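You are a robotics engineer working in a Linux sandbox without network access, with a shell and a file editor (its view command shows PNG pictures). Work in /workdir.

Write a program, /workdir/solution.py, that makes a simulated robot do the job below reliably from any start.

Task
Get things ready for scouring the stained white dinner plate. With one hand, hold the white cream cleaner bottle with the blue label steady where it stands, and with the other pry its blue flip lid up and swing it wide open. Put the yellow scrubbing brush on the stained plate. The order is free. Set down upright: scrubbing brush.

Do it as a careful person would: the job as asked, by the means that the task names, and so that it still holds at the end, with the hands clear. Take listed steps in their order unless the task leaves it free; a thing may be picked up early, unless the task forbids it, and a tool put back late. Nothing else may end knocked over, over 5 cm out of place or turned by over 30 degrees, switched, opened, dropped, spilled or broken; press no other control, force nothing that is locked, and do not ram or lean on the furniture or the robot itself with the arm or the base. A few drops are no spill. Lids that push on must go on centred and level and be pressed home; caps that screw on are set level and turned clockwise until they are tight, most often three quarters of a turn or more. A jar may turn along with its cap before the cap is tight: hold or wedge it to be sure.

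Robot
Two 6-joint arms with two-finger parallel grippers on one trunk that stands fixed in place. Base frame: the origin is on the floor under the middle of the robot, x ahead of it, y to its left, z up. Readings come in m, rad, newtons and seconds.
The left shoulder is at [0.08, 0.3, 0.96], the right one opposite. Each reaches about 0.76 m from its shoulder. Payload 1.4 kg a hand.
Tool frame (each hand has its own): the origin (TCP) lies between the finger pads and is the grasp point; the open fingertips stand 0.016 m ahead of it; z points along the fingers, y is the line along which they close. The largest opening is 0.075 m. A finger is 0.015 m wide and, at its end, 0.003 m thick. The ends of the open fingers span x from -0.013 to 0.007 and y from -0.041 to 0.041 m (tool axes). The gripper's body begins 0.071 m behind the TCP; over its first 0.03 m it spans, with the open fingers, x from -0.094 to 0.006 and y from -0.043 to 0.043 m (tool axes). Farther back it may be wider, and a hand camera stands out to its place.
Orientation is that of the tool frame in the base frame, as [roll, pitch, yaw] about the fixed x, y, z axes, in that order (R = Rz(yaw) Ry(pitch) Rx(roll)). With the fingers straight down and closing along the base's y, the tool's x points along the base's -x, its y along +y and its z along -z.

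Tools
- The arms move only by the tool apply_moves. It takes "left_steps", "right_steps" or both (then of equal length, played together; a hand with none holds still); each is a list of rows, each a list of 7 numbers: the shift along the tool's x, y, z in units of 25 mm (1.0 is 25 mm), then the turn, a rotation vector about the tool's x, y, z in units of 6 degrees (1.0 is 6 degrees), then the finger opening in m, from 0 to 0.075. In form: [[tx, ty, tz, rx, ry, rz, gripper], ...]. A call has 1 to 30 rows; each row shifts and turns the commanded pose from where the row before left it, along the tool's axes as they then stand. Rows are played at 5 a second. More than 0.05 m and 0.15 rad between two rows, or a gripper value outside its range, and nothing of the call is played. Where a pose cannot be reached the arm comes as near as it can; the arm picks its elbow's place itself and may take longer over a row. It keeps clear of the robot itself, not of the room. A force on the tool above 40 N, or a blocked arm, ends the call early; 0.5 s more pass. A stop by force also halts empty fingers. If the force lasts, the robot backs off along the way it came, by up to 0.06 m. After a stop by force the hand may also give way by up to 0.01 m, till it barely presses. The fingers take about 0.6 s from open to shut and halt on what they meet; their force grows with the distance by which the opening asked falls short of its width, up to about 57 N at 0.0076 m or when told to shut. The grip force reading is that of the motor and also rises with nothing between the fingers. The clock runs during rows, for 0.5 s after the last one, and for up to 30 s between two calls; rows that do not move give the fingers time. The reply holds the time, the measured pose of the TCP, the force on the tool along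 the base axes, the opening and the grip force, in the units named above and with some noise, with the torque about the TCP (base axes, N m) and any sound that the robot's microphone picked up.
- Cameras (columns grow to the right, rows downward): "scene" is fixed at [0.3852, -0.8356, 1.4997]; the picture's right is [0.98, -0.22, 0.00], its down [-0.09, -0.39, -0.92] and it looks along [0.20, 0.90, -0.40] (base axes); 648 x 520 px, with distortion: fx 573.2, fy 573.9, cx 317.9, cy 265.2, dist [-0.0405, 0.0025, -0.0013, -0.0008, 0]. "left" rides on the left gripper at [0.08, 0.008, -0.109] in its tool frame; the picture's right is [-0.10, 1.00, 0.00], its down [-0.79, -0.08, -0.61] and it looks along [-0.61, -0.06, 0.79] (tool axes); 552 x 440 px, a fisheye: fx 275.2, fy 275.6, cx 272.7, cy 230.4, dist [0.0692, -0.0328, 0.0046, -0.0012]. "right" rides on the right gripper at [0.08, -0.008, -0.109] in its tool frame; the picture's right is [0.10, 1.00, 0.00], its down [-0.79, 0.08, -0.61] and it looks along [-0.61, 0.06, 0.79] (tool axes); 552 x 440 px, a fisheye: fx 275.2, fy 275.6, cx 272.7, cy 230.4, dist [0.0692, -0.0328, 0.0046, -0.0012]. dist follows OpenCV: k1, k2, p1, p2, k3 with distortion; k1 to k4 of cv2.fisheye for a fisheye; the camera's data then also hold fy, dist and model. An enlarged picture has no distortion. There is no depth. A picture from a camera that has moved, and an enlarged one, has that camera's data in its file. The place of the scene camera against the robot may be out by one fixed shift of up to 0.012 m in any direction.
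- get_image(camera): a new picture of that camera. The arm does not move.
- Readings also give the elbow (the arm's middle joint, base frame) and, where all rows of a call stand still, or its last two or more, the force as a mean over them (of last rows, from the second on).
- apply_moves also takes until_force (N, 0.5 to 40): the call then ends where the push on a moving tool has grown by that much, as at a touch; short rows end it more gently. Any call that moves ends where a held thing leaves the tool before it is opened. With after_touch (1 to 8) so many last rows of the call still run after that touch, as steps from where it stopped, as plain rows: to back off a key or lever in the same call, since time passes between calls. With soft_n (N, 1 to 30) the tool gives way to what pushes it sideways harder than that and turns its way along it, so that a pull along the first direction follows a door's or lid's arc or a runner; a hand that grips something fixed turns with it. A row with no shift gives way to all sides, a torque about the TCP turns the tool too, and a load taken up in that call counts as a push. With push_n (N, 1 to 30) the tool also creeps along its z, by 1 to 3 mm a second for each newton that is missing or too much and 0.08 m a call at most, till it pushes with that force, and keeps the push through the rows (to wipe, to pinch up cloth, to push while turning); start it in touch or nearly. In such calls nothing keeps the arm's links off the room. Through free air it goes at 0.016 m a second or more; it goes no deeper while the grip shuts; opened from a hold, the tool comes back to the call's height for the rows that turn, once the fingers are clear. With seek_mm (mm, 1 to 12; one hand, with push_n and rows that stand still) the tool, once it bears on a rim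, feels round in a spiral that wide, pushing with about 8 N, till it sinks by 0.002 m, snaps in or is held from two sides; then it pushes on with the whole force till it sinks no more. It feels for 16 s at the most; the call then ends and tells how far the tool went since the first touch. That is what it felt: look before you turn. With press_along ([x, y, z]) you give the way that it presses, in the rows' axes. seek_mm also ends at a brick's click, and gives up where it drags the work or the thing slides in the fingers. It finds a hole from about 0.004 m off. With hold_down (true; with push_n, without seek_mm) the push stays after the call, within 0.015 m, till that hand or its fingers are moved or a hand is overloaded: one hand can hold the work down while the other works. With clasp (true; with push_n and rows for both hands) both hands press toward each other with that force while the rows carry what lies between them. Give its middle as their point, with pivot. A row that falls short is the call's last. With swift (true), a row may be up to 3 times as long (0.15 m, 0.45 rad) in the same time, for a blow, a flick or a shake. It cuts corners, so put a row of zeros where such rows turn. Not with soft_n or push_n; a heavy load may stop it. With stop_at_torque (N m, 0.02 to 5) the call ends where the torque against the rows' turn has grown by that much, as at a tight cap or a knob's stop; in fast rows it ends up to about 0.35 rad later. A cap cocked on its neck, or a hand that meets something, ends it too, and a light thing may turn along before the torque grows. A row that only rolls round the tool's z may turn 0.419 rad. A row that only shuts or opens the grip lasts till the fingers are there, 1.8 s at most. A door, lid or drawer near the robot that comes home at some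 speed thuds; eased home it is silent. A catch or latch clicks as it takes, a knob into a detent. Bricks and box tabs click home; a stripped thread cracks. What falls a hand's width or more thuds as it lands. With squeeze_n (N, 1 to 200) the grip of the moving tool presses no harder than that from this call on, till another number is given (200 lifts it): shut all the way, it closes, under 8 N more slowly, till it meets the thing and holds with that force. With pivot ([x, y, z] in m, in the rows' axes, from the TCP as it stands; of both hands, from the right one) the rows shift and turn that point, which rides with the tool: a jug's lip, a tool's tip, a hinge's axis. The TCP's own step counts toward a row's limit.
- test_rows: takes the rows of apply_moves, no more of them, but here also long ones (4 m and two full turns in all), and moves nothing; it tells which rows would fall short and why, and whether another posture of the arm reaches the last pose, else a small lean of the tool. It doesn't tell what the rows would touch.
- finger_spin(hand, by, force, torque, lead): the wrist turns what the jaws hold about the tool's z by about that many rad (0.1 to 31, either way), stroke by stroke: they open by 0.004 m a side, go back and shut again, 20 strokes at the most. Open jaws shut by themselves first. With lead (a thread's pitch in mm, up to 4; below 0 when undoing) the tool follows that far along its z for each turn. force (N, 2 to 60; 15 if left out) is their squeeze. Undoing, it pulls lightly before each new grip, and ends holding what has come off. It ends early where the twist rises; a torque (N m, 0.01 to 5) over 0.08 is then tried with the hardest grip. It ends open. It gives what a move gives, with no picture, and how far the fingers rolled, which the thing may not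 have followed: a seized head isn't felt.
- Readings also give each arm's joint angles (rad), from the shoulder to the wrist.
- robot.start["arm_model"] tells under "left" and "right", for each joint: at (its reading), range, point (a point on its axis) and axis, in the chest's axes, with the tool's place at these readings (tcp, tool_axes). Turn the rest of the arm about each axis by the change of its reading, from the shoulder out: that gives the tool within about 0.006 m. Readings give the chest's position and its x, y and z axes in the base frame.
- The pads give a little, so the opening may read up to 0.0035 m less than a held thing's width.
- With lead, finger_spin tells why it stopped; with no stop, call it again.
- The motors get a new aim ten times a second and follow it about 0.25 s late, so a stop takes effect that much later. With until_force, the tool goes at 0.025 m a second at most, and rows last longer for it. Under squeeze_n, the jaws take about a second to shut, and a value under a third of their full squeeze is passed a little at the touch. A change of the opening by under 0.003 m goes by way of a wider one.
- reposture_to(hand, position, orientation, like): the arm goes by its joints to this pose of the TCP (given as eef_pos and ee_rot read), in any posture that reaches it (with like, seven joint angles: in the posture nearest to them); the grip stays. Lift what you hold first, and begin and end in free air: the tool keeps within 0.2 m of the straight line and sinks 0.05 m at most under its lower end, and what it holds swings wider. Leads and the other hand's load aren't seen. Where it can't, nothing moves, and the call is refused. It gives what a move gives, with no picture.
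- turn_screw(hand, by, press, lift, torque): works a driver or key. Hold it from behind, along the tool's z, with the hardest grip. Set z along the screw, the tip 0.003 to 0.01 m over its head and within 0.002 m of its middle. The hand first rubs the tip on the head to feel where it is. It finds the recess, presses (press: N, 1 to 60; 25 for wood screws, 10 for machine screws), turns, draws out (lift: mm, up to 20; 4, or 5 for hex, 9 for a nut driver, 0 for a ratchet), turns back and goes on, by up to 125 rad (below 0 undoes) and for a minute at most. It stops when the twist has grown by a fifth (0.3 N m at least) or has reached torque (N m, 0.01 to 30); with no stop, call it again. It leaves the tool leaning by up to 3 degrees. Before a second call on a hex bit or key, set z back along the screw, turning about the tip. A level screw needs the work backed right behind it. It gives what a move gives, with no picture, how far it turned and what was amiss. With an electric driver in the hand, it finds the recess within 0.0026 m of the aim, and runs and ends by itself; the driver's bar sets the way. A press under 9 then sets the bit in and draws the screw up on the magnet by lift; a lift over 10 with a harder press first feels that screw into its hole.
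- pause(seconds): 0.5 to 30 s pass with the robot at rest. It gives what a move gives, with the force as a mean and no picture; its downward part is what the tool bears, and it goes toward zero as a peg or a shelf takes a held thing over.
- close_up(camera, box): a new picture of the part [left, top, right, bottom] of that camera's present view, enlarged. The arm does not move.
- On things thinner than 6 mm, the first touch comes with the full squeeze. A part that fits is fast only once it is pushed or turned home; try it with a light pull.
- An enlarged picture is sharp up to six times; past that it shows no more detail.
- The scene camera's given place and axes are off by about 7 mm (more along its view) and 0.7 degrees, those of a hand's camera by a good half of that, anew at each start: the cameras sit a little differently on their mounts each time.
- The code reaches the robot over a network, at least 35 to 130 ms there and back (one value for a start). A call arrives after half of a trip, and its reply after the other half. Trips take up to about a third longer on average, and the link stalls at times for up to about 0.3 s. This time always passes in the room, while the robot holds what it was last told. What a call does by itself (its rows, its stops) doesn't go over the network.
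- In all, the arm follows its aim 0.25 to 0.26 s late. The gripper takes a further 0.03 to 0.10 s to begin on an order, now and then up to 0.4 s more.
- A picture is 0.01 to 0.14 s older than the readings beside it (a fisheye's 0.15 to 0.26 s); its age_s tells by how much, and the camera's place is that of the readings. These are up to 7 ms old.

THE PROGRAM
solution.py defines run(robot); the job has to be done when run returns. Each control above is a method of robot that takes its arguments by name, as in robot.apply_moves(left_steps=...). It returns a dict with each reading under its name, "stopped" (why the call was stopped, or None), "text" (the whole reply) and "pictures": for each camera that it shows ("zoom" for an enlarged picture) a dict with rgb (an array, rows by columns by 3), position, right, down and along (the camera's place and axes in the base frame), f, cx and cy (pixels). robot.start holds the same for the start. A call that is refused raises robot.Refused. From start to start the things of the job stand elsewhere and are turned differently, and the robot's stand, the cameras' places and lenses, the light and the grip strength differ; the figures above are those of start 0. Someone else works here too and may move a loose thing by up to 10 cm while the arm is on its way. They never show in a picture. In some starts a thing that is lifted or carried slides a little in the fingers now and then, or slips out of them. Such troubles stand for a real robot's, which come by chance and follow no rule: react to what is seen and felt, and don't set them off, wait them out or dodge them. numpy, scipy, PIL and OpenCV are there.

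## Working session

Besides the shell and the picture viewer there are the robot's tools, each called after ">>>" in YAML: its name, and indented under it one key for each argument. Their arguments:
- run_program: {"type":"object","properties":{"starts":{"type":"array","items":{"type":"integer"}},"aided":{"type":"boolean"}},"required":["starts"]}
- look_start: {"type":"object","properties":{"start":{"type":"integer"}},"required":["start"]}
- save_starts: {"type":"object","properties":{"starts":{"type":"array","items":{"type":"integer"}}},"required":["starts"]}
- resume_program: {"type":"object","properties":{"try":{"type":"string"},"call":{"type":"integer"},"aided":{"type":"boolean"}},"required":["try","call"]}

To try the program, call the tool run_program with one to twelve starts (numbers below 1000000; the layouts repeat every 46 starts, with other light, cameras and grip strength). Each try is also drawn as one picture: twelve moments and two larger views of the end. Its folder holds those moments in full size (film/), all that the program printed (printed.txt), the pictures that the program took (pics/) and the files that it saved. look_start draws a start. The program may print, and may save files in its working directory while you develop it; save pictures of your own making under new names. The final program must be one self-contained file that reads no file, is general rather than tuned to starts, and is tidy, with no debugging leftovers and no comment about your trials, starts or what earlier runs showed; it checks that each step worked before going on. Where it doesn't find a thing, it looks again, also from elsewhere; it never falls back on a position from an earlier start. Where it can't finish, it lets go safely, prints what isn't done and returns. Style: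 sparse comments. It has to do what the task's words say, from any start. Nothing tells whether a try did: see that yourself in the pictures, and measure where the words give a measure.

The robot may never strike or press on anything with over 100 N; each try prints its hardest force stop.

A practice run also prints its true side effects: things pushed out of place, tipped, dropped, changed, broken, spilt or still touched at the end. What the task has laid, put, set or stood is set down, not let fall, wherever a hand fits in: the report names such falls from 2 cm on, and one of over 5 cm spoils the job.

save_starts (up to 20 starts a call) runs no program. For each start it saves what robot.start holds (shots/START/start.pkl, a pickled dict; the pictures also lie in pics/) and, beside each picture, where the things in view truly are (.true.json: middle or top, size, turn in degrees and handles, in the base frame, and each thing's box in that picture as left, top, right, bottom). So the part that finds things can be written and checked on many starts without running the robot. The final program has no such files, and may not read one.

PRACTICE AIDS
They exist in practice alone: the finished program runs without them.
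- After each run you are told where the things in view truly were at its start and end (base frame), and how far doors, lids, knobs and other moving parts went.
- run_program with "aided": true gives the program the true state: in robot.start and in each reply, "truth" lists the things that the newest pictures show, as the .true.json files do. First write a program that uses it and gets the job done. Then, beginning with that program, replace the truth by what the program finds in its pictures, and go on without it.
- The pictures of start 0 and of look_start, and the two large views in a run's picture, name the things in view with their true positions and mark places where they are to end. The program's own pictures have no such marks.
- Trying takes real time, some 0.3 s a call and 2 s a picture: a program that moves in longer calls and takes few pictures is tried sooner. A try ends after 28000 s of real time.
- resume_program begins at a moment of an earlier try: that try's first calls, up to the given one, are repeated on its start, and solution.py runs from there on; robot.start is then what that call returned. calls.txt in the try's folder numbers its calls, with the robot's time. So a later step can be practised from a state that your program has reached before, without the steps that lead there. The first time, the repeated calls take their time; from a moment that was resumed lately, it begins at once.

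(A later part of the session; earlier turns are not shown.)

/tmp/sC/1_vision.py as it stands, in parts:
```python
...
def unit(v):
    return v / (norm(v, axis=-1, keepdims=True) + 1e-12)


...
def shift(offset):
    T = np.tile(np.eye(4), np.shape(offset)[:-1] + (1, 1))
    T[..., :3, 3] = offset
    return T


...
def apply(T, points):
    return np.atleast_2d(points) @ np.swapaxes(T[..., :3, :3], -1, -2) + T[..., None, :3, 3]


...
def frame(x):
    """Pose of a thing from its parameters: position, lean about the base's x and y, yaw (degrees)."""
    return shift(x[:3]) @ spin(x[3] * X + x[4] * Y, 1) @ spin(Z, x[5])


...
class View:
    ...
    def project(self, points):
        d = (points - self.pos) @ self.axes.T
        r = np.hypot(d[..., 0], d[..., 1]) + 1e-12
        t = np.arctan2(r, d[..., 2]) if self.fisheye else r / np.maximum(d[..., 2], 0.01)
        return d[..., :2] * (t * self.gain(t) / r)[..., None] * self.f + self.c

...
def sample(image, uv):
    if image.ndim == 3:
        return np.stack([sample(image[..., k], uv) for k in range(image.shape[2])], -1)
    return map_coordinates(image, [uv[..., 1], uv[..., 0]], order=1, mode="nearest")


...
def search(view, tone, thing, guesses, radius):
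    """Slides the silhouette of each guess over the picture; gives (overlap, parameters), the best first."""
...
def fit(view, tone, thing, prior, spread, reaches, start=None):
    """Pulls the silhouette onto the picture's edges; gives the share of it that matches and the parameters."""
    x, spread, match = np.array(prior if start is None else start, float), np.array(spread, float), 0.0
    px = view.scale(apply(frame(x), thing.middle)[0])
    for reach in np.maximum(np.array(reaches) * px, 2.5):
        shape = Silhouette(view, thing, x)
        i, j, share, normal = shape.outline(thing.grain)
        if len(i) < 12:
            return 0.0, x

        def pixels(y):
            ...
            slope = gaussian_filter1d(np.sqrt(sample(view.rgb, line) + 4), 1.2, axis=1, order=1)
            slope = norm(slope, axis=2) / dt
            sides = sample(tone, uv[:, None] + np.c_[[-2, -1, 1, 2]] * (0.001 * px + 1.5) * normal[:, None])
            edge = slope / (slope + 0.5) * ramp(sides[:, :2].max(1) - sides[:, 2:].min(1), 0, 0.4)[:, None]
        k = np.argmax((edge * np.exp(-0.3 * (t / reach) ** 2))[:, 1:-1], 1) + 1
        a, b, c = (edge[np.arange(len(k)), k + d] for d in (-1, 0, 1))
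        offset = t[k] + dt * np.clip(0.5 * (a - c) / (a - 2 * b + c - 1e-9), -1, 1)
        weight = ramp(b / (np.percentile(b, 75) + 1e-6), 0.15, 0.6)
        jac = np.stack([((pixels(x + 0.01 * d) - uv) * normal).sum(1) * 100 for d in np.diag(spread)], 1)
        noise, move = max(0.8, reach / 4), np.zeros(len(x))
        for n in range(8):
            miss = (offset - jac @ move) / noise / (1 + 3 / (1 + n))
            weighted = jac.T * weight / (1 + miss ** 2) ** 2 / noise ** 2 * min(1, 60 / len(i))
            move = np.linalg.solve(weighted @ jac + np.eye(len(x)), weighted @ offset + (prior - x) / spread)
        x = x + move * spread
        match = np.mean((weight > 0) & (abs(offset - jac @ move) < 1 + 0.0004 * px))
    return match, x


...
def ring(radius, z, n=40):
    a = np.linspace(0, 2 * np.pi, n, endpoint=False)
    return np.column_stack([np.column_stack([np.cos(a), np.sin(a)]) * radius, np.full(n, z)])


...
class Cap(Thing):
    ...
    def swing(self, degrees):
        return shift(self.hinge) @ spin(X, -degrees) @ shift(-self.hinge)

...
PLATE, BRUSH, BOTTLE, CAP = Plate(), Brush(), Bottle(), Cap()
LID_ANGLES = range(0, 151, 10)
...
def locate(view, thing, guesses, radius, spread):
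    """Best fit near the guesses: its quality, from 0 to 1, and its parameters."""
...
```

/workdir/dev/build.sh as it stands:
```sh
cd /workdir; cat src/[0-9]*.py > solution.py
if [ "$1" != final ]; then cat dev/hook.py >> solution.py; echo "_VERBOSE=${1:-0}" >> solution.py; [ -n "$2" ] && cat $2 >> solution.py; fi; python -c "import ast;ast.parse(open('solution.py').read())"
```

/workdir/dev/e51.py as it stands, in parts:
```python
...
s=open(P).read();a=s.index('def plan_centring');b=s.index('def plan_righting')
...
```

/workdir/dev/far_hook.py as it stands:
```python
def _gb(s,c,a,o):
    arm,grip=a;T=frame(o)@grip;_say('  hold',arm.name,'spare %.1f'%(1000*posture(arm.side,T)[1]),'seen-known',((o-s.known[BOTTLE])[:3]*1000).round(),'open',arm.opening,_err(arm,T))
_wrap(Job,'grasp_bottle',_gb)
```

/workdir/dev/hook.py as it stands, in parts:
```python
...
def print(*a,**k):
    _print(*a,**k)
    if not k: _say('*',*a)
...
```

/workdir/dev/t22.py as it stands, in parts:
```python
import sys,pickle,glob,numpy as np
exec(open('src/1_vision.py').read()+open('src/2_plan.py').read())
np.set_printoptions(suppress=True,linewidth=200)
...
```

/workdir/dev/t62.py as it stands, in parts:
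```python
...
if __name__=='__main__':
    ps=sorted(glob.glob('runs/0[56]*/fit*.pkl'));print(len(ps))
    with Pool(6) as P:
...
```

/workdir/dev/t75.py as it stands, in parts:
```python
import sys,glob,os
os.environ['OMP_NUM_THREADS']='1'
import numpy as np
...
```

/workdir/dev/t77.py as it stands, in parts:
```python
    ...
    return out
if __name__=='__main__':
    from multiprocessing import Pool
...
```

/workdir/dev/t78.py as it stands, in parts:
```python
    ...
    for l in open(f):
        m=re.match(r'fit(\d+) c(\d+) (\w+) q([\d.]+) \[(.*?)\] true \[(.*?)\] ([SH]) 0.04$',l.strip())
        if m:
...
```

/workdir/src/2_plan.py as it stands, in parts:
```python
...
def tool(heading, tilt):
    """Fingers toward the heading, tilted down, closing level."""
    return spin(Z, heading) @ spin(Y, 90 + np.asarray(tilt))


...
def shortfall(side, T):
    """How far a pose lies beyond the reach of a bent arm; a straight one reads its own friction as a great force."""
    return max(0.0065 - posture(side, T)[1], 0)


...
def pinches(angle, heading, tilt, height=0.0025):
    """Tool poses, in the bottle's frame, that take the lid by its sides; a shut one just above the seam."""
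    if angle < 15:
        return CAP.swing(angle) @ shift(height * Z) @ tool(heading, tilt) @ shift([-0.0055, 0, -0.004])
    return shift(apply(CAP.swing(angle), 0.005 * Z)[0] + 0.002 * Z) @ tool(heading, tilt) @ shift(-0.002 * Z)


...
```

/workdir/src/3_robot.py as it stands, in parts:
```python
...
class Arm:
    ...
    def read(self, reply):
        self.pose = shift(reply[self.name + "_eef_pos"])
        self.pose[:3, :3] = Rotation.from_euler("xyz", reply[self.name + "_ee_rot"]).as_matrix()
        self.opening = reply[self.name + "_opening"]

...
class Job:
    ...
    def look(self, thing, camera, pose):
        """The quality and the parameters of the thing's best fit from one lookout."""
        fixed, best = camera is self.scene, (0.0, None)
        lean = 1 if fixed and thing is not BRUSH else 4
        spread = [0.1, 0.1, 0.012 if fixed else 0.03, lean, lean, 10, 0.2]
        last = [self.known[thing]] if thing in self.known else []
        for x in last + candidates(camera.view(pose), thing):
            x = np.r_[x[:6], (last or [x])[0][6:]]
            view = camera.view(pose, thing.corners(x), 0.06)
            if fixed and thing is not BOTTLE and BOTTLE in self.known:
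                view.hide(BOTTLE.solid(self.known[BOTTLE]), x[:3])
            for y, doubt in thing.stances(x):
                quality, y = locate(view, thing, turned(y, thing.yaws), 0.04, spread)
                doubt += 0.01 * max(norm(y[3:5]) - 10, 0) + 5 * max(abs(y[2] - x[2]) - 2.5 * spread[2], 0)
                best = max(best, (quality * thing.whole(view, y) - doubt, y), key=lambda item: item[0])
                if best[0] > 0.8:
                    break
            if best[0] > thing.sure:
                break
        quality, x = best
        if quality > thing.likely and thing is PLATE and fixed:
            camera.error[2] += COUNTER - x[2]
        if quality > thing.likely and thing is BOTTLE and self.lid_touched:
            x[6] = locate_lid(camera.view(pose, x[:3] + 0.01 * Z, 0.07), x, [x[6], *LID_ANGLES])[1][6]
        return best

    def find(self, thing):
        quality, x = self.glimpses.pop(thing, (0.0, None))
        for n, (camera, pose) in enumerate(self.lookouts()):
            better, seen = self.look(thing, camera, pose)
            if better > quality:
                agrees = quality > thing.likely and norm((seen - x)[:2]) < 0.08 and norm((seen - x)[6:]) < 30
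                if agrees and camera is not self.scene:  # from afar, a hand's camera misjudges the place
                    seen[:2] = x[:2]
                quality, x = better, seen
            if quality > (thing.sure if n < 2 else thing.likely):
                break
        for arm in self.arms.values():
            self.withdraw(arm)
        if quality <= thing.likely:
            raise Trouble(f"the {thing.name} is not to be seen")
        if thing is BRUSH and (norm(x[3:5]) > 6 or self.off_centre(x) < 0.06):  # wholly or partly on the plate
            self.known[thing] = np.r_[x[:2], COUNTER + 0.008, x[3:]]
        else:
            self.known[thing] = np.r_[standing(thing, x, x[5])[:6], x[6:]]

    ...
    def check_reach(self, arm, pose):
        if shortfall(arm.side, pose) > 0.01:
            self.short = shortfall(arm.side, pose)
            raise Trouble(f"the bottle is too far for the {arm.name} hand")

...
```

View /workdir/dev/m.png

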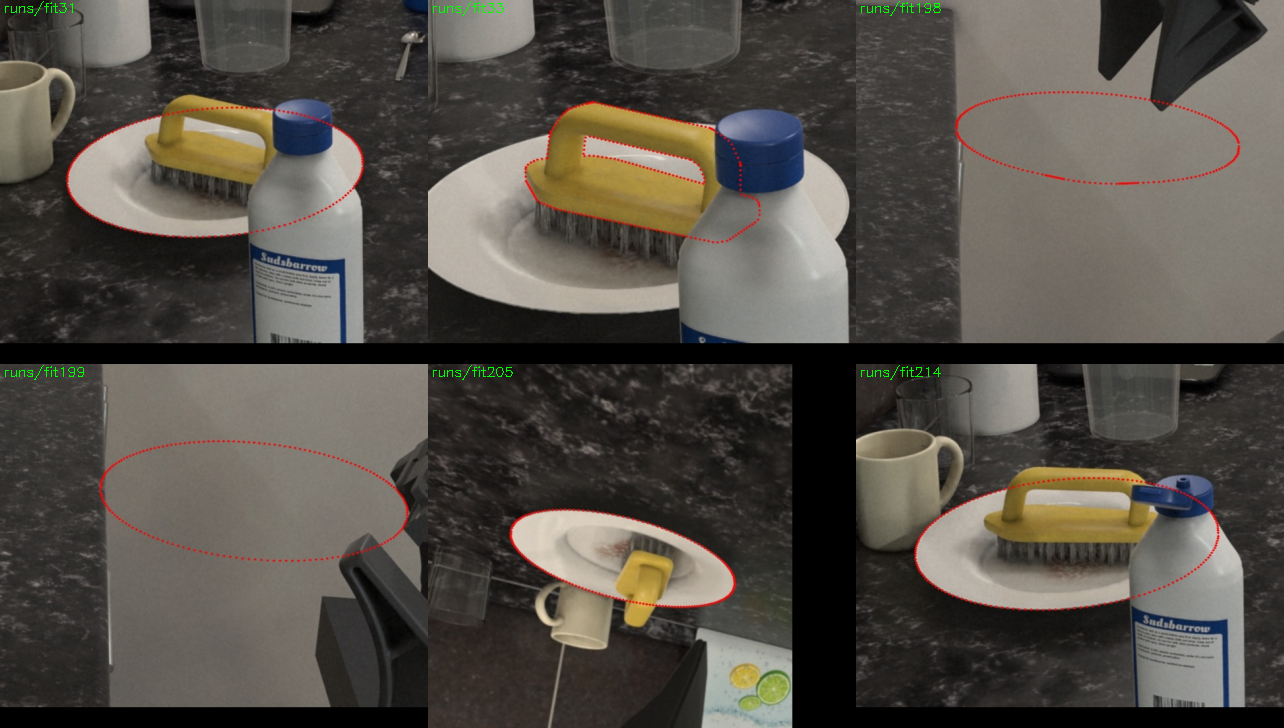

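```bash
cd /workdir; for s in 1340 1330 1185; do echo == $s; awk '/plan hold/{p=1} p' runs/070_start$s/dbg.txt | awk '/\(0, 40\)/{h=1} h' | grep -E "settle|jaws|Cap" | head -27 | cut -c1-130 | sed 's/true \[/ T[/'; done
```

```text
== 1340
  c87 jaws left (0, 40) 0.0464 [-0.   0.5  0. ] [-0.2  0.   0. ]
  settle right 2 [-0.8  0.3  0.4] [ 0.1 -0.   0.1] stretch [ 1.  1. -2.] F [-0.7, -0.8, 0.6] 
  settle right 3 [1.8 0.8 1.2] [-0.2 -0.1  0.2] stretch [2. 1. 2.] F [-1.5, -0.6, -1.0] 
  settle right 3 [-1.4  0.1  0.1] [ 0.1 -0.2 -0.1] stretch [1. 2. 1.] F [-0.1, 0.2, -0.6] 
fit23 c111 Cap q0.89 [578 146 1100|-2.1 3.3 168.3|-0]  T[567 150 1106|0.0 0.0 168.0|-0] H 
  settle right 2 [ 0.7 -0.6 -0.2] [-0.1  0.1 -0. ] stretch [0. 1. 5.] F [2.6, 1.7, 0.3] 
fit24 c116 Cap q0.82 [578 145 1098|-2.4 3.4 168.0|-0]  T[567 150 1106|0.0 0.0 168.0|-0] H 
  c117 jaws right (0, 200) 0.0388 [0.  0.3 0.3] [ 0.1 -0.1  0.1]
fit25 c120 Cap q0.75 [581 144 1098|0.8 2.6 167.4|14]  T[566 149 1106|1.0 0.0 167.0|22] H 
  settle right 3 [-0.1  1.2  0.4] [-0.1 -0.3  0. ] stretch [2. 1. 2.] F [0.7, 0.2, 0.0] 
fit26 c127 Cap q0.89 [578 144 1099|-0.3 3.0 167.5|16]  T[567 150 1106|0.0 0.0 168.0|22] H 
  settle right 3 [ 14.   19.  -25.6] [0.4 0.5 0.3] stretch [-0.  4.  8.] F [1.7, 0.4, 0.8] 
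fit27 c134 Cap q0.62 [574 145 1100|-0.1 3.3 167.9|17]  T[567 150 1106|0.0 0.0 167.0|49] H 
fit28 c134 Cap q0.82 [574 145 1100|0.9 3.3 167.9|47]  T[567 150 1106|0.0 0.0 167.0|49] H 
  settle right 3 [  4.2  23.8 -21.7] [-1.1 -1.1 -1. ] stretch [2. 1. 1.] F [-2.0, -0.6, -0.6] 
fit29 c141 Cap q0.45 [574 144 1099|0.1 2.9 167.8|46]  T[567 149 1106|0.0 0.0 167.0|14] H 
fit30 c141 Cap q0.86 [574 144 1099|0.9 3.0 168.4|11]  T[567 149 1106|0.0 0.0 167.0|14] H 
  settle right 2 [0.8 1.  0.1] [-0.2  0.  -0. ] stretch [ 3.  0. -1.] F [-2.7, -1.1, -0.6] 
fit31 c146 Cap q0.91 [578 144 1099|-1.2 3.3 168.3|7]  T[567 149 1106|0.0 0.0 167.0|9] H 
  c147 jaws right (0, 200) 0.0388 [-0.9 -3.  -0.6] [ 0.8 -0.2 -0.2]
fit32 c150 Cap q0.85 [581 143 1098|0.4 2.4 168.1|26]  T[566 148 1106|0.0 0.0 167.0|33] H 
  settle right 1 [ 0.8 -1.6  0.6] [-0.   0.2  0.2] stretch [ 2.  0. -0.] F [-2.0, -0.1, -0.1] 
fit33 c153 Cap q0.83 [577 143 1100|-0.2 2.8 168.2|29]  T[567 148 1106|0.0 0.0 167.0|33] H 
  settle right 3 [-3.2  1.   0.1] [ 0.1 -0.1 -0.1] stretch [ 3.  0. -1.] F [-5.6, -1.9, -2.6] 
fit34 c160 Cap q0.86 [578 144 1099|-0.2 3.0 168.4|33]  T[567 149 1106|0.0 0.0 167.0|33] H 
  c161 jaws right (0, 10) 0.0396 [-1.  -0.8 -0. ] [ 0.3 -0.2 -0.1]
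fit35 c164 Cap q0.78 [581 144 1097|-2.3 3.1 167.4|64]  T[567 148 1106|0.0 0.0 167.0|66] H 
== 1330
  c94 jaws left (0, 40) 0.0451 [-0.5 -0.4  0.2] [ 0.1  0.1 -0. ]
  settle right 3 [-1.9 -0.2  1. ] [-0.2 -0.2 -0.1] stretch [-0. -0. -1.] F [-1.5, 0.3, 0.1] 
  settle right 2 [ 1.3  0.4 -0.3] [0.1 0.1 0.1] stretch [-1. -0.  6.] F [-0.8, -0.8, -1.1] 
  settle right 2 [0.9 0.3 0. ] [-0.1  0.3  0. ] stretch [ 1. -1. -1.] F [-1.5, 0.1, -0.2] 
fit22 c116 Cap q0.58 [640 -116 1110|-2.2 -1.8 312.8|-0]  T[640 -118 1106|0.0 0.0 -47.0|-0] H 
  settle right 2 [ 1.6 -0.8 -0. ] [-0.   0.1 -0.1] stretch [-2. -1.  6.] F [3.4, 0.5, 0.4] 
fit23 c121 Cap q0.72 [640 -116 1110|-3.0 -1.6 313.0|-0]  T[640 -118 1106|0.0 0.0 -47.0|-0] H 
  c122 jaws right (0, 200) 0.0389 [-0.3 -1.2 -0.6] [ 0.4 -0.1  0. ]
fit24 c125 Cap q0.92 [640 -116 1109|-2.1 -2.9 312.2|23]  T[639 -119 1106|0.0 0.0 -47.0|25] H 
  settle right 2 [ 1.9 -0.4 -0.3] [0.1 0.4 0.3] stretch [ 1. -0.  1.] F [-1.5, -0.4, -0.8] 
fit25 c130 Cap q0.72 [639 -117 1110|-1.9 -2.8 313.6|23]  T[640 -119 1106|0.0 0.0 -47.0|25] H 
  settle right 3 [ 6.2  0.  -0.9] [0.1 0.4 0.5] stretch [-1. -2.  6.] F [1.7, -0.6, 0.3] 
fit26 c137 Cap q0.70 [640 -117 1109|-4.6 -1.3 313.7|22]  T[640 -119 1106|0.0 0.0 -47.0|25] H 
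fit27 c137 Cap q0.73 [639 -117 1109|-2.6 -2.2 312.4|11]  T[640 -119 1106|0.0 0.0 -47.0|25] H 
  settle right 1 [ 0.3  0.2 -1.1] [0.  0.1 0.2] stretch [ 0. -1.  6.] F [-2.5, 0.3, -1.3] 
fit28 c140 Cap q0.84 [640 -117 1109|-3.2 -2.3 311.8|10]  T[640 -119 1106|0.0 0.0 -47.0|25] H 
  settle right 2 [ 0.4 -0.1 -0.3] [ 0.2 -0.1 -0.1] stretch [-0. -1.  4.] F [3.1, 0.7, 1.5] 
fit29 c145 Cap q0.86 [640 -117 1109|-3.3 -2.3 312.2|10]  T[640 -119 1106|0.0 0.0 -47.0|25] H 
  c146 jaws right (0, 200) 0.0392 [ 0.3 -1.3 -0.2] [0.5 0.  0.1]
fit30 c149 Cap q0.91 [634 -120 1110|-1.9 -3.9 312.2|44]  T[636 -125 1106|1.0 0.0 -48.0|47] H 
  settle right 2 [-1.2  0.4 -0.8] [-0.1 -0.1  0.1] stretch [ 2. -1. -3.] F [0.0, 0.5, 0.4] 
fit31 c154 Cap q0.75 [635 -121 1110|-2.1 -3.1 313.4|47]  T[637 -124 1106|1.0 0.0 -47.0|47] H 
  settle right 2 [ 0.6 -0.3 -0.1] [-0.1 -0.2  0. ] stretch [ 1. -1.  0.] F [1.7, 0.5, 0.1] 
fit32 c159 Cap q0.73 [636 -121 1110|-2.0 -3.5 313.7|49]  T[637 -124 1106|1.0 0.0 -47.0|47] H 
  c160 jaws right (0, 10) 0.04 [-0.3 -1.1 -0.2] [ 0.4 -0.1 -0.2]
fit33 c163 Cap q0.88 [639 -117 1110|-1.9 -2.7 314.7|61]  T[636 -124 1106|1.0 0.0 -48.0|71] H 
  settle right 2 [ 1.   0.6 -0.7] [-0.1  0.2  0.1] stretch [ 1. -2.  5.] F [1.6, -0.2, -1.7] 
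== 1185
  c147 jaws right (0, 40) 0.0491 [-0.  -0.3  0.1] [ 0.2 -0.   0.1]
  settle left 2 [-1.1  1.  -0.4] [-0.  -0.2  0.2] stretch [ 2. -1. -3.] F [0.9, 0.2, 1.3] 
  settle left 1 [1.6 0.7 0.3] [-0.1  0.2 -0.1] stretch [ 1. -1. -1.] F [2.9, 0.2, 1.6] 
  settle left 2 [ 0.7 -0.2  1.6] [-0.2 -0.1 -0.3] stretch [1. 1. 2.] F [-1.3, 0.2, -0.6] 
fit31 c165 Cap q0.90 [626 5 1101|0.4 0.2 -7.8|-0]  T[617 -4 1106|0.0 0.0 -9.0|-0] H 
  settle left 3 [7.  0.9 2.4] [-0.1  0.2 -0.4] stretch [-0.  1.  4.] F [3.5, -1.3, -0.3] 
fit32 c172 Cap q0.89 [626 5 1101|0.3 0.4 -7.9|-0]  T[617 -4 1106|0.0 0.0 -8.0|-0] H 
  settle left 2 [ 0.1  0.4 -0.1] [ 0.2 -0.1 -0.1] stretch [ 0. -0.  2.] F [-1.5, 0.4, -1.3] 
fit33 c177 Cap q0.89 [626 6 1101|0.2 0.3 -7.8|-0]  T[618 -4 1106|0.0 0.0 -8.0|-0] H 
  c178 jaws left (0, 200) 0.0389 [-0.2 -1.8  0.6] [ 0.3 -0.1 -0.1]
fit34 c181 Cap q0.85 [632 6 1098|1.8 -0.4 -6.2|24]  T[618 -5 1106|0.0 0.0 -8.0|24] H 
  settle left 3 [-1.3  0.3 -0.3] [ 0.2 -0.1 -0. ] stretch [ 2. -0. -3.] F [-1.3, 0.5, -0.6] 
fit35 c188 Cap q0.84 [627 6 1101|0.2 0.3 -5.6|25]  T[618 -5 1106|0.0 0.0 -8.0|24] H 
  settle left 2 [ 1.1  0.6 -1.2] [ 0.2  0.  -0.2] stretch [ 0. -1.  5.] F [-2.1, 0.4, -1.8] 
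fit36 c193 Cap q0.86 [627 6 1100|0.2 0.4 -6.3|25]  T[618 -5 1106|0.0 0.0 -8.0|24] H 
  c194 jaws left (0, 10) 0.04 [-0.2 -1.5  0.7] [ 0.4 -0.1  0.2]
fit37 c197 Cap q0.76 [635 5 1098|3.1 -0.4 -7.1|53]  T[618 -4 1106|0.0 0.0 -7.0|51] H 
  settle left 3 [4.8 0.2 0.7] [-0.   0.1 -0.2] stretch [0. 1. 3.] F [-3.1, 0.9, -2.4] 
fit38 c204 Cap q0.68 [629 5 1099|8.4 1.6 -8.8|45]  T[618 -4 1106|0.0 0.0 -7.0|46] H 
fit39 c204 Cap q0.76 [628 7 1099|3.5 -0.4 -10.1|39]  T[618 -4 1106|0.0 0.0 -7.0|46] H 
  settle left 2 [-0.4  0.2  1.1] [-0.1  0.  -0.3] stretch [ 1.  1. -1.] F [1.0, 1.3, 0.4] 
fit40 c209 Cap q0.73 [627 6 1100|3.8 -0.8 -12.9|38]  T[618 -4 1106|0.0 0.0 -7.0|46] H 
  c210 jaws left (0, 10) 0.0405 [-0.5 -1.   0. ] [ 0.5  0.  -0.1]
fit41 c213 Cap q0.64 [634 6 1094|4.6 -2.7 -14.0|63]  T[618 -4 1106|0.0 0.0 -6.0|78] H 
fit42 c213 Cap q0.64 [634 6 1094|4.6 -2.7 -14.0|63]  T[618 -4 1106|0.0 0.0 -6.0|78] H 
  settle left 2 [-1.6  0.2  0.3] [-0.1 -0.3  0.3] stretch [-1.  2.  4.] F [3.5, -1.7, 2.0] 
fit43 c218 Cap q0.73 [627 7 1098|4.7 -0.4 -13.9|64]  T[618 -4 1106|0.0 0.0 -6.0|78] H 
```

```bash
cd /workdir; cat > dev/t79.py <<'E'
import sys,glob,os,pickle,re
os.environ['OMP_NUM_THREADS']='1'
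import numpy as np,cv2
cv2.setNumThreads(1)
sys.dont_write_bytecode=True
src=open('src/1_vision.py').read()
if 'np.diag(spread)], 1)' in src:
    src=src.replace("x, spread, match = np.array(prior if start is None else start, float), np.array(spread, float), 0.0","x, spread, match = np.array(prior if start is None else start, float), (np.array(spread) if np.ndim(spread)>1 else np.diag(spread)), 0.0")
    src=src.replace("for d in np.diag(spread)], 1)","for d in spread], 1)").replace("weighted @ offset + (prior - x) / spread)","weighted @ offset + (prior - x) @ inv(spread))").replace("x = x + move * spread","x = x + move @ spread")
exec(src)
def lid(view,x,angles,var,x0):
    one=len(angles)==1
    d,l,r,anchor=VARS[var];d=d[0] if one else d[1];l=l[0] if one else l[1]
    ray=unit(x[:3]-view.pos);fits=[]
    for a in angles:
        S=np.diag([l,l,l,*r,2 if a>8 else .2]);S[:3,:3]-=(l-d)*np.outer(ray,ray)
        g=np.r_[x[:6],a]
        if anchor: g[3:6]=x0[3:6]
        fits.append(locate(view,CAP,[g],0.012,S))
    return max(fits,key=lambda item:item[0]-0.002*min(abs(item[1][6]-x[6]),35))
VARS=dict(A=((.008,.008),(.008,.008),(1.5,1.5,2),0),B=((.0012,.003),(.0012,.003),(1.5,1.5,2),0),C=((.0012,.003),(.008,.008),(1.5,1.5,2),0),
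 D=((.0012,.003),(.008,.008),(1.5,1.5,2),1),E=((.0012,.003),(.003,.005),(1.,1.,1.5),1),F=((.002,.002),(.005,.005),(1.5,1.5,2),1))
def load(d):
    L=[]
    for f in sorted(glob.glob(d+'/fit*.pkl'),key=lambda f:int(re.search(r'fit(\d+)',f)[1])):
        v,th,g,rad,sp,q,x,t=pickle.load(open(f,'rb'))
        if th!='Cap': L.append(None);continue
        view=View.__new__(View);view.__dict__.update(v);view.rgb=view.rgb.astype(np.float32);view.clear=view.clear.astype(np.float32)
        if not view.fisheye and norm(view.pos-x[:3])>0.3: L.append(None);continue
        if L and L[-1] is not None and np.allclose(L[-1][0].pos,view.pos): continue
        L.append((view,g[0],rad,x,t,f))
    return L
def run(a):
    d,var=a;out=[];x=None
    for it in load(d):
        if it is None: x=None;continue
        view,g,angles,xl,t,f=it
        if x is None: x=g.copy();x0=g.copy()
        if len(angles)==1: angles=[x[6]]
        else: x[6]=g[6]
        q,y=lid(view,x,angles,var,x0)
        if q<0.7 and t[6]>2: q,y=lid(view,x,[*angles,*LID_ANGLES],var,x0)
        x=y;out.append((f,len(angles),q,y,t,x0,unit(y[:3]-view.pos)))
    return d,var,out
if __name__=='__main__':
    from multiprocessing import Pool
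    ds=sorted(glob.glob('runs/070_*')+glob.glob('runs/069_*'))
    R=Pool(2).map(run,[(d,v) for d in ds for v in sys.argv[1]],1)
    pickle.dump(R,open('dev/t79_%s.pkl'%sys.argv[1],'wb'))
    for v in sys.argv[1]:
        O=[o for d,var,out in R if var==v for o in out]
        e=np.array([abs(o[3][6]-o[4][6]) for o in O]);q=np.array([o[2] for o in O]);lo=np.array([o[4][6]<100 for o in O])
        dp=np.array([((o[3]-o[5])[:3]@o[6])*1000 for o in O if o[4][6]<2]);dz=np.array([((o[3]-o[5])[2])*1000 for o in O if o[4][6]<2])
        print(v,len(O),'angle err',np.percentile(e[lo],[50,90,97,100]).round(1),'>8:',(e[lo]>8).sum(),'| hi',np.percentile(e[~lo],[50,90,97,100]).round(1),'q',np.percentile(q,[2,10,50]).round(2),'shut depth',np.percentile(abs(dp),[50,90,100]).round(1),'dz',np.percentile(abs(dz),[50,90,100]).round(1))
E
time timeout 570 python dev/t79.py ABCD
```

```text
A 555 angle err [ 3.1 23.  34.1 49.9] >8: 143 | hi [ 4.9 24.1 27.6 36.4] q [0.53 0.69 0.84] shut depth [ 4.1  9.2 17.3] dz [ 2.   6.2 11.6]
B 555 angle err [ 3.2 23.2 34.1 49.9] >8: 144 | hi [ 4.2 23.5 26.  33.2] q [0.54 0.69 0.84] shut depth [ 2.3  5.6 13.4] dz [1.3 4.6 7.8]
C 555 angle err [ 3.1 23.2 34.1 49.9] >8: 143 | hi [ 4.3 23.5 26.  33.2] q [0.54 0.69 0.84] shut depth [ 2.2  5.3 12.1] dz [1.3 4.3 7.6]
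D 555 angle err [ 3.1 23.2 34.1 49.9] >8: 147 | hi [ 4.3 23.5 26.  33.2] q [0.52 0.68 0.84] shut depth [ 2.5  4.5 12. ] dz [ 1.2  3.8 11.8]
real	3m28.715s
user	6m44.474s
sys	0m5.187s
```

```bash
cd /workdir; python - <<'E'
import pickle,numpy as np
R=pickle.load(open('dev/t79_ABCD.pkl','rb'))
for d,v,out in R:
    if v=='B' and d[-4:] in('1302','1340','1185'): print(d,' '.join(f'{o[0][-6:-4]}:{o[1]}:{o[3][6]:.0f}/{o[4][6]:.0f}' for o in out))
E
```

```text
runs/069_start1185 48:1:-0/-0 49:1:-0/-0 50:1:-0/-0 51:1:-0/-0 52:1:23/-0 53:7:21/23 55:1:21/-0 57:1:18/-0 58:1:11/-0 59:1:23/-0 60:7:33/30 61:1:31/-0 63:1:27/-0 64:1:23/-0 65:7:32/24 66:1:25/8 67:1:22/8 68:1:19/8 69:1:21/8 70:7:24/21 71:1:23/20 72:1:30/20 73:7:39/37 74:1:38/36 75:1:58/36 76:7:63/67 77:1:66/67 78:1:88/67 79:7:97/97 80:1:98/97 81:1:119/97 82:7:128/127 83:1:124/118 84:1:147/118 85:7:143/137 86:1:150/141 87:1:152/141 88:7:154/150
runs/070_start1185 31:1:-0/-0 32:1:-0/-0 33:1:23/-0 34:7:24/24 35:1:25/24 36:1:48/24 37:7:53/51 38:1:39/46 40:1:60/46 41:7:63/78 43:1:64/78 44:1:74/78 45:1:76/78 46:1:98/78 47:7:108/109 48:1:108/110 49:1:108/110 50:1:128/110 51:7:137/137 52:1:140/140 53:1:148/140 54:7:155/150
runs/070_start1302 22:1:0/-0 23:1:-0/-0 24:1:23/-0 25:7:23/24 26:1:45/24 27:7:44/45 28:1:45/45 29:1:68/45 30:7:67/66 31:1:66/66 32:1:89/66 33:7:93/90 34:1:92/90 35:1:113/90 36:7:108/113 37:1:108/113 38:1:131/113 39:7:133/137 40:1:133/137 41:1:151/137 42:7:146/150
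runs/070_start1340 23:1:-0/-0 24:1:23/-0 25:7:17/22 26:1:18/22 27:1:47/49 29:1:11/14 31:1:29/9 32:7:30/33 33:1:31/33 34:1:56/33 35:7:60/66 36:1:67/66 38:1:66/66 39:1:89/66 40:7:94/95 41:1:94/95 42:1:128/95 43:7:131/132 44:1:133/132 45:1:151/132 46:7:154/147
```

```bash
cd /workdir; sed -i 's/        x=y;out.append/        x=y.copy();out.append/' dev/t79.py; time timeout 575 python dev/t79.py ABCDEF
```

```text
A 555 angle err [ 1.3  6.1 13.5 20.1] >8: 23 | hi [ 3.1  8.1 19.7 36.4] q [0.53 0.69 0.84] shut depth [ 4.1  9.2 17.3] dz [ 2.   6.2 11.6]
B 555 angle err [ 1.2  6.1 14.  31.4] >8: 24 | hi [ 2.4  6.5 12.3 22. ] q [0.54 0.69 0.84] shut depth [ 2.3  5.6 13.4] dz [1.3 4.6 7.8]
C 555 angle err [ 1.3  5.9 13.  32.7] >8: 23 | hi [ 2.8  6.4 13.8 22. ] q [0.54 0.69 0.84] shut depth [ 2.2  5.3 12.1] dz [1.3 4.3 7.6]
D 555 angle err [ 1.3  6.1 16.1 23.7] >8: 30 | hi [ 2.6  7.1 10.  15.4] q [0.52 0.68 0.84] shut depth [ 2.5  4.5 12. ] dz [ 1.2  3.8 11.8]
E 555 angle err [ 1.5  7.4 13.1 23.1] >8: 30 | hi [ 2.5  6.1 11.9 22.6] q [0.51 0.67 0.84] shut depth [ 2.2  4.6 12.1] dz [1.1 4.4 9.7]
F 555 angle err [ 1.3  5.6 11.2 26.3] >8: 22 | hi [ 2.9  6.5  9.2 20.1] q [0.53 0.67 0.84] shut depth [ 2.9  5.9 12.4] dz [1.5 4.7 8.8]
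real	5m5.436s
user	9m57.099s
sys	0m4.137s
```

```bash
cd /workdir; for s in 1315 1085; do echo == $s; awk '/plan hold/{p=1} p' runs/070_start$s/dbg.txt | grep -E "plan hold [12]|  hold|slide|\*|Bottle.*S 0.04" | cut -c1-150; done; grep -c TOUCH runs/070*/dbg.txt; grep TOUCH runs/070*/dbg.txt | cut -c9-150
```

```text
== 1315
plan hold 21.9 -1 h108 t-26 r0 z-34
plan hold 14.9 -1 h120 t-26 r0 z-34
  hold left spare 55.9 seen-known [5. 3. 7.] open 0.0452 [ 0.4  0.9 -0.3] [-0.4  0.   0.1]
  slide [-0.1  3.3 -1.6] [-1.3  0.6  0.8]
fit28 c143 Bottle q0.82 [599 239 1102|-0.2 -0.6 299.6|-0] true [607 246 1106|0.0 0.0 -60.0|-0] S 0.04
plan hold 18.3 -1 h108 t-26 r0 z-34
* the bottle is too far for the right hand
fit36 c170 Bottle q0.83 [600 239 1102|-0.2 -0.6 299.5|-0] true [607 246 1106|0.0 0.0 -60.0|-0] S 0.04
plan hold 14.3 -1 h120 t-26 r0 z-34
  hold left spare 89.3 seen-known [4. 5. 7.] open 0.0452 [-0.7  0.3 -0.1] [ 0.1 -0.2  0. ]
  slide [ 0.1  5.9 -1.6] [-1.3  0.5  1.3]
fit44 c199 Bottle q0.84 [592 233 1102|-0.1 -0.7 301.3|-0] true [600 240 1106|0.0 0.0 -59.0|-0] S 0.04
plan hold 14.9 -1 h120 t-26 r0 z-34
* the bottle is too far for the right hand
fit52 c232 Bottle q0.84 [592 233 1102|-0.1 -0.7 300.9|-0] true [600 240 1106|0.0 0.0 -60.0|-0] S 0.04
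plan hold 13.8 -1 h132 t-26 r0 z-34
  hold left spare 99.0 seen-known [4. 4. 7.] open 0.0452 [-1.4  0.5 -0.4] [-0.2 -0.   0.3]
  slide [ 0.4  4.8 -1.8] [-1.4  0.4  1. ]
fit60 c269 Bottle q0.84 [583 226 1102|-0.2 -0.7 301.9|-0] true [591 233 1106|0.0 0.0 -59.0|-0] S 0.04
plan hold 14.3 -1 h120 t-26 r0 z-34
  hold right spare 4.7 seen-known [25.  8. -1.] open 0.0437 [-6.8  1.1 -0. ] [-0.3 -1.2 -0.6]
fit93 c398 Bottle q0.81 [582 227 1103|-0.1 -0.7 297.2|151] true [590 233 1106|0.0 0.0 -63.0|146] S 0.04
  hold left spare 98.6 seen-known [5. 5. 6.] open 0.0452 [-0.3 -0.4 -0.3] [0.  0.2 0.2]
  slide [-1.4 -4.3  2.2] [ 1.4 -0.8 -1.2]
fit108 c432 Bottle q0.83 [619 254 1102|-0.2 -0.7 297.0|148] true [626 262 1106|0.0 0.0 -63.0|147] S 0.04
== 1085
plan hold 18.2 -1 h108 t-26 r0 z-34
  hold left spare 55.7 seen-known [ 4. -8.  6.] open 0.0454 [-0.8  1.3  0.3] [-0.2 -0.1  0.4]
  slide [ 0.2  5.3 -1.1] [-1.4  0.4  1.1]
fit28 c143 Bottle q0.81 [601 250 1101|0.3 0.2 301.1|-0] true [610 246 1106|0.0 0.0 -60.0|-0] S 0.04
plan hold 18.2 -1 h108 t-26 r0 z-34
* the bottle is too far for the right hand
fit36 c166 Bottle q0.81 [601 250 1101|0.3 0.2 300.9|0] true [610 246 1106|0.0 0.0 -60.0|-0] S 0.04
plan hold 14.7 -1 h120 t-26 r0 z-34
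  hold left spare 86.5 seen-known [ 5. -7.  6.] open 0.0454 [-0.4  1.6  0. ] [-0.5  0.3  0.2]
  slide [ 0.6  5.2 -2.2] [-1.2  0.4  0.6]
fit44 c201 Bottle q0.79 [591 242 1101|0.3 0.2 301.8|0] true [600 239 1106|0.0 0.0 -59.0|-0] S 0.04
plan hold 18.1 -1 h108 t-26 r0 z-34
  hold right spare 3.9 seen-known [25. -3. -1.] open 0.0526 [-0.9  0.  -2.8] [ 0.  -0.1 -0.1]
fit78 c334 Bottle q0.77 [590 240 1102|0.5 0.1 300.4|152] true [600 239 1106|0.0 0.0 -61.0|148] S 0.04
  hold left spare 95.1 seen-known [ 6. -6.  6.] open 0.0454 [0.6 1.6 0.1] [-0.1  0.1  0.3]
  slide [-1.1 -5.1  2.8] [ 1.2 -0.9 -1.2]
fit87 c366 Bottle q0.81 [618 263 1102|0.7 0.2 298.6|149] true [627 262 1106|0.0 0.0 -62.0|148] S 0.04
runs/070_start1085/dbg.txt:0
runs/070_start1185/dbg.txt:0
runs/070_start1302/dbg.txt:1
runs/070_start1313/dbg.txt:1
runs/070_start1315/dbg.txt:1
runs/070_start1321/dbg.txt:0
runs/070_start1323/dbg.txt:0
runs/070_start1326/dbg.txt:1
runs/070_start1328/dbg.txt:0
runs/070_start1330/dbg.txt:0
runs/070_start1340/dbg.txt:0
runs/070_start1341/dbg.txt:3
_start1302/dbg.txt:  settle right 3 [10.   1.4  2.1] [ 0.3  1.  -0.1] stretch [ 4.  2. 28.] F [-1.7, -2.0, -3.9] TOUCH
_start1313/dbg.txt:  settle right 3 [ 5.9 -5.4 -3.9] [ 0.   0.3 -0. ] stretch [ 3. -0. 30.] F [2.2, 0.6, -1.8] TOUCH
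_start1315/dbg.txt:  settle right 3 [3.1 1.5 0.3] [-0.1  0.6  0.1] stretch [ 3.  1. 26.] F [-2.0, 0.5, -3.3] TOUCH
_start1326/dbg.txt:  settle left 3 [0.9 0.2 0.1] [-0.1 -0.2 -0.1] stretch [ 4. -2. 25.] F [-4.4, 2.2, -2.9] TOUCH
_start1341/dbg.txt:  settle right 3 [ 4.9 -2.7 -1. ] [0.4 0.6 0.2] stretch [-11.  11.   2.] F [2.1, -1.4, -0.9] TOUCH
_start1341/dbg.txt:  settle right 3 [ 2.4 -1.9 -1.7] [0.  0.5 0.3] stretch [-7. 11. 19.] F [-1.2, -3.7, -1.6] TOUCH
_start1341/dbg.txt:  settle right 3 [-0.2 -2.  -1.2] [-0.2  0.3  0.1] stretch [-10.  11.  19.] F [0.3, -1.9, -0.5] TOUCH
```

```bash
cd /workdir; cat > dev/t80.py <<'E'
import sys,glob,os,pickle,re
import numpy as np,cv2
sys.dont_write_bytecode=True
exec(open('src/1_vision.py').read())
R=[]
for f in sorted(glob.glob('runs/05[4-9]*_start*/dbg.txt')+glob.glob('runs/0[67]*_start*/dbg.txt')):
    for l in open(f):
        m=re.match(r'fit(\d+) c(\d+) Plate q([\d.]+) .* ([SH]) 0.04$',l.strip())
        if m and float(m[3])>0.35:
            p=f[:-7]+'fit%s.pkl'%m[1]
            if not os.path.exists(p): continue
            v,th,g,rad,sp,q,x,t=pickle.load(open(p,'rb'))
            view=View.__new__(View);view.__dict__.update(v);view.rgb=view.rgb.astype(np.float32)
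            def warm(P):
                r,g,b=sample(view.rgb,view.project(apply(frame(x),P))).T;return (r-b)/(r+b+20),(r-g)/(r+g+20)
            rim=[np.median(a) for a in warm(ring(0.115,0.02))]
            w,rd=warm(np.vstack([ring(r,z) for r in(0.01,0.02,0.03,0.04) for z in (0.006,)]));w2,rd2=warm(np.vstack([ring(r,z) for r in(0.01,0.02,0.03,0.04) for z in (0.035,)]))
            R.append((norm((x-t)[:2]),q,m[4],np.mean(w-rim[0]>0.06),np.mean(rd-rim[1]>0.03),np.mean(w2-rim[0]>0.06),np.mean(rd2-rim[1]>0.03),p))
pickle.dump(R,open('dev/t80.pkl','wb'))
for nm,S in(('true',[r for r in R if r[0]<0.04]),('false',[r for r in R if r[0]>0.2])):
    A=np.array([r[3:7] for r in S]);print(nm,len(S));
    for k,c in enumerate([A[:,0],A[:,1],(A[:,0]+A[:,2])/2,(A[:,1]+A[:,3])/2]): print(k,np.percentile(c,[0,1,5,25,50,75,95,99,100]).round(2))
print([(round(r[1],2),r[2],r[7][5:]) for r in R if r[0]>0.2 and r[1]>0.53])
E
python dev/t80.py
```

```text
true 471
0 [0.   0.02 0.18 0.38 0.48 0.59 0.87 0.9  0.92]
1 [0.01 0.02 0.16 0.39 0.59 0.64 0.89 0.92 0.96]
2 [0.   0.11 0.22 0.29 0.64 0.75 0.9  0.92 0.92]
3 [0.01 0.1  0.3  0.36 0.63 0.74 0.91 0.92 0.93]
false 24
0 [0.   0.   0.   0.   0.01 0.07 0.41 0.44 0.44]
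1 [0.   0.   0.   0.   0.   0.   0.28 0.34 0.35]
2 [0.   0.   0.   0.   0.06 0.16 0.49 0.51 0.52]
3 [0.   0.   0.   0.   0.   0.17 0.3  0.3  0.3 ]
[(np.float64(0.57), 'H', '070_start1313/fit05.pkl')]
```

```bash
cd /workdir; python - <<'E'
import sys;sys.dont_write_bytecode=True
sys.path.insert(0,'dev');from ed import *
sub(P,'''    if angle < 15:
        return CAP.swing(angle) @ shift(height * Z) @ tool(heading, tilt) @ shift([-0.0055, 0, -0.004])
    return shift(apply(CAP.swing(angle), 0.005 * Z)[0] + 0.002 * Z) @ tool(heading, tilt) @ shift(-0.002 * Z)
''','''    if angle < 15:
        return shift(apply(CAP.swing(angle), height * Z)[0]) @ tool(heading, tilt) @ shift([-0.0055, 0, -0.004])
    return shift(apply(CAP.swing(angle), 0.005 * Z)[0] + 0.002 * Z) @ tool(heading, tilt) @ shift(-0.002 * Z)
''')
sub(R,"if fixed and thing is not BOTTLE and BOTTLE in self.known:","if fixed and thing is BRUSH:")
sub(R,"if quality > thing.likely and thing is PLATE and fixed:","if quality > thing.sure and thing is PLATE and fixed:")
sub(R,"if agrees and camera is not self.scene:  # from afar, a hand's camera misjudges the place","if agrees and thing is BRUSH and camera is not self.scene:  # a hand's camera misjudges far places")
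sub(R,"if quality > (thing.sure if n < 2 else thing.likely):","if quality > (thing.sure if n < 2 or thing is PLATE else thing.likely):")
sub(R,"            self.short = shortfall(arm.side, pose)\n","            self.short = shortfall(arm.side, pose) + 0.01\n")
E
sed -n '/def look(self/,/def drift/p' src/3_robot.py; awk '/plan hold/{p=1} p' runs/070_start1341/dbg.txt | grep -E "settle|jaws|Cap|^c" | tail -42 | cut -c1-140
```

```text
    def look(self, thing, camera, pose):
        """The quality and the parameters of the thing's best fit from one lookout."""
        fixed, best = camera is self.scene, (0.0, None)
        lean = 1 if fixed and thing is not BRUSH else 4
        spread = [0.1, 0.1, 0.012 if fixed else 0.03, lean, lean, 10, 0.2]
        last = [self.known[thing]] if thing in self.known else []
        for x in last + candidates(camera.view(pose), thing):
            x = np.r_[x[:6], (last or [x])[0][6:]]
            view = camera.view(pose, thing.corners(x), 0.06)
            if fixed and thing is BRUSH:
                view.hide(BOTTLE.solid(self.known[BOTTLE]), x[:3])
            for y, doubt in thing.stances(x):
                quality, y = locate(view, thing, turned(y, thing.yaws), 0.04, spread)
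                doubt += 0.01 * max(norm(y[3:5]) - 10, 0) + 5 * max(abs(y[2] - x[2]) - 2.5 * spread[2], 0)
                best = max(best, (quality * thing.whole(view, y) - doubt, y), key=lambda item: item[0])
                if best[0] > 0.8:
                    break
            if best[0] > thing.sure:
                break
        quality, x = best
        if quality > thing.sure and thing is PLATE and fixed:
            camera.error[2] += COUNTER - x[2]
        if quality > thing.likely and thing is BOTTLE and self.lid_touched:
            x[6] = locate_lid(camera.view(pose, x[:3] + 0.01 * Z, 0.07), x, [x[6], *LID_ANGLES])[1][6]
        return best

    def find(self, thing):
        quality, x = self.glimpses.pop(thing, (0.0, None))
        for n, (camera, pose) in enumerate(self.lookouts()):
            better, seen = self.look(thing, camera, pose)
            if better > quality:
                agrees = quality > thing.likely and norm((seen - x)[:2]) < 0.08 and norm((seen - x)[6:]) < 30
                if agrees and thing is BRUSH and camera is not self.scene:  # a hand's camera misjudges far places
                    seen[:2] = x[:2]
                quality, x = better, seen
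            if quality > (thing.sure if n < 2 or thing is PLATE else thing.likely):
                break
        for arm in self.arms.values():
            self.withdraw(arm)
        if quality <= thing.likely:
            raise Trouble(f"the {thing.name} is not to be seen")
        if thing is BRUSH and (norm(x[3:5]) > 6 or self.off_centre(x) < 0.06):  # wholly or partly on the plate
            self.known[thing] = np.r_[x[:2], COUNTER + 0.008, x[3:]]
        else:
            self.known[thing] = np.r_[standing(thing, x, x[5])[:6], x[6:]]

    def drift(self, thing):
fit72 c302 Cap q0.62 [615 126 1117|1.1 -2.7 316.9|110] true [619 134 1106|1.0 0.0 -46.0|116] H 
fit73 c302 Cap q0.62 [615 126 1117|1.2 -2.6 316.9|110] true [619 134 1106|1.0 0.0 -46.0|116] H 
  c303 jaws right (0, 10) 0.0403 [-0.  -1.4  0.1] [ 0.6  0.2 -0.1]
fit74 c306 Cap q0.88 [616 129 1117|1.5 -2.4 315.0|119] true [619 133 1106|1.0 0.0 -46.0|123] H 
  settle right 2 [-0.3 -0.6  0.1] [0.3 0.2 0.2] stretch [-5.  1.  6.] F [4.0, 2.7, -0.6] 
fit75 c311 Cap q0.80 [613 129 1117|0.9 -2.4 314.8|119] true [619 133 1106|1.0 0.0 -46.0|123] H 
  settle right 2 [-0.6 -0.4 -0.5] [0.2 0.1 0.1] stretch [-4.  1.  3.] F [3.1, 2.2, -0.8] 
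fit76 c316 Cap q0.81 [614 129 1117|0.7 -2.3 314.6|119] true [619 134 1106|1.0 0.0 -46.0|123] H 
  c317 jaws right (0, 10) 0.0397 [ 1.6  0.2 -0.3] [-0.1  0.3 -0.1]
fit77 c320 Cap q0.90 [613 127 1118|1.3 -2.5 314.6|133] true [618 132 1106|2.0 0.0 -47.0|133] H 
  settle right 3 [-2.7 -1.9  0.3] [ 0.  -0.4 -0.1] stretch [-2.  3. -7.] F [0.1, -0.4, 0.6] 
fit78 c327 Cap q0.80 [614 127 1117|1.2 -2.6 314.5|133] true [619 133 1106|1.0 0.0 -46.0|133] H 
  settle right 3 [ 2.  -1.1  0.1] [ 0.1  1.3 -0. ] stretch [-4.  5. -7.] F [1.4, 0.2, 0.6] 
fit79 c334 Cap q0.76 [613 130 1117|0.8 -2.3 314.6|133] true [619 133 1106|1.0 0.0 -46.0|133] H 
  settle right 3 [ 4.9 -2.7 -1. ] [0.4 0.6 0.2] stretch [-11.  11.   2.] F [2.1, -1.4, -0.9] TOUCH
fit80 c341 Cap q0.62 [612 130 1118|0.6 -2.3 313.9|133] true [619 133 1106|1.0 0.0 -46.0|133] H 
fit81 c341 Cap q0.62 [612 130 1118|0.9 -2.5 314.2|133] true [619 133 1106|1.0 0.0 -46.0|133] H 
  settle right 3 [-1.9  0.7  0.6] [-0.3 -0.3 -0.2] stretch [-2.  1. -1.] F [-5.8, -3.5, -1.5] 
fit82 c348 Cap q0.79 [615 127 1117|0.7 -2.4 314.6|133] true [619 133 1106|1.0 0.0 -46.0|145] H 
  c349 jaws right (0, 10) 0.0387 [-2.7 -2.8 -0.1] [ 0.6 -0.4 -0.2]
c351 apply_moves None ['right hand out of reach, approached as far as the arm can: row 1 (row 1: the arm is stretched; short by 0.0 m and 0.
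fit83 c352 Cap q0.90 [613 126 1118|1.8 -2.2 314.1|132] true [618 131 1106|2.0 0.0 -47.0|140] H 
  settle right 3 [ 2.2 -1.1 -0.8] [-0.1  0.  -0.1] stretch [ 8. -1.  8.] F [-6.1, -3.7, -1.6] 
fit84 c359 Cap q0.70 [613 126 1117|1.4 -2.9 315.1|132] true [618 132 1106|1.0 0.0 -47.0|140] H 
  c360 jaws right (0, 10) 0.0422 [0.3 1.1 0.7] [ 0.1 -0.   0.2]
c362 apply_moves None ['right hand out of reach, approached as far as the arm can: row 1 (row 1: the arm is stretched; short by 0.0 m and 0.
fit85 c363 Cap q0.91 [614 123 1116|0.4 -2.8 314.8|142] true [618 130 1106|2.0 0.0 -47.0|147] H 
  settle right 3 [-5.5  0.3  0.5] [-0.1 -0.4 -0.2] stretch [3. 2. 9.] F [-2.3, -2.1, -0.6] 
fit86 c370 Cap q0.77 [613 127 1116|1.0 -2.4 314.8|142] true [618 131 1106|1.0 0.0 -47.0|147] H 
  settle right 3 [ 5.7 -2.1 -1.3] [0.6 0.7 0.1] stretch [-2.  6. 15.] F [5.5, 1.8, 0.8] 
fit87 c377 Cap q0.54 [612 128 1118|1.4 -2.7 315.3|142] true [619 132 1106|1.0 0.0 -47.0|147] H 
fit88 c377 Cap q0.53 [612 128 1118|1.8 -3.2 315.0|142] true [619 132 1106|1.0 0.0 -47.0|147] H 
  settle right 3 [ 2.4 -1.9 -1.7] [0.  0.5 0.3] stretch [-7. 11. 19.] F [-1.2, -3.7, -1.6] TOUCH
fit89 c384 Cap q0.61 [611 129 1118|1.5 -2.9 315.3|142] true [618 132 1106|1.0 0.0 -47.0|147] H 
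fit90 c384 Cap q0.62 [611 129 1118|1.5 -2.9 315.2|140] true [618 132 1106|1.0 0.0 -47.0|147] H 
  settle right 3 [-0.2 -2.  -1.2] [-0.2  0.3  0.1] stretch [-10.  11.  19.] F [0.3, -1.9, -0.5] TOUCH
fit91 c391 Cap q0.69 [612 131 1118|0.8 -2.4 315.2|140] true [618 133 1106|1.0 0.0 -47.0|147] H 
fit92 c391 Cap q0.69 [612 131 1118|0.9 -2.4 315.3|140] true [618 133 1106|1.0 0.0 -47.0|147] H 
  c392 jaws right (0, 10) 0.0394 [-0.4  0.7 -0.7] [ 0.  -0.3  0.1]
fit93 c395 Cap q0.92 [612 130 1117|0.7 -2.2 314.9|153] true [618 132 1106|1.0 0.0 -48.0|150] H 
fit100 c411 Cap q0.71 [615 117 1100|-0.4 0.4 311.8|150] true [619 133 1106|0.0 0.0 -47.0|150] S 
fit102 c414 Cap q0.87 [621 126 1128|0.2 -4.0 314.4|151] true [619 133 1106|0.0 0.0 -47.0|150] H 
```

```bash
cd /workdir; bash dev/build.sh 0 dev/far_hook.py
```

```text
(no output)
```

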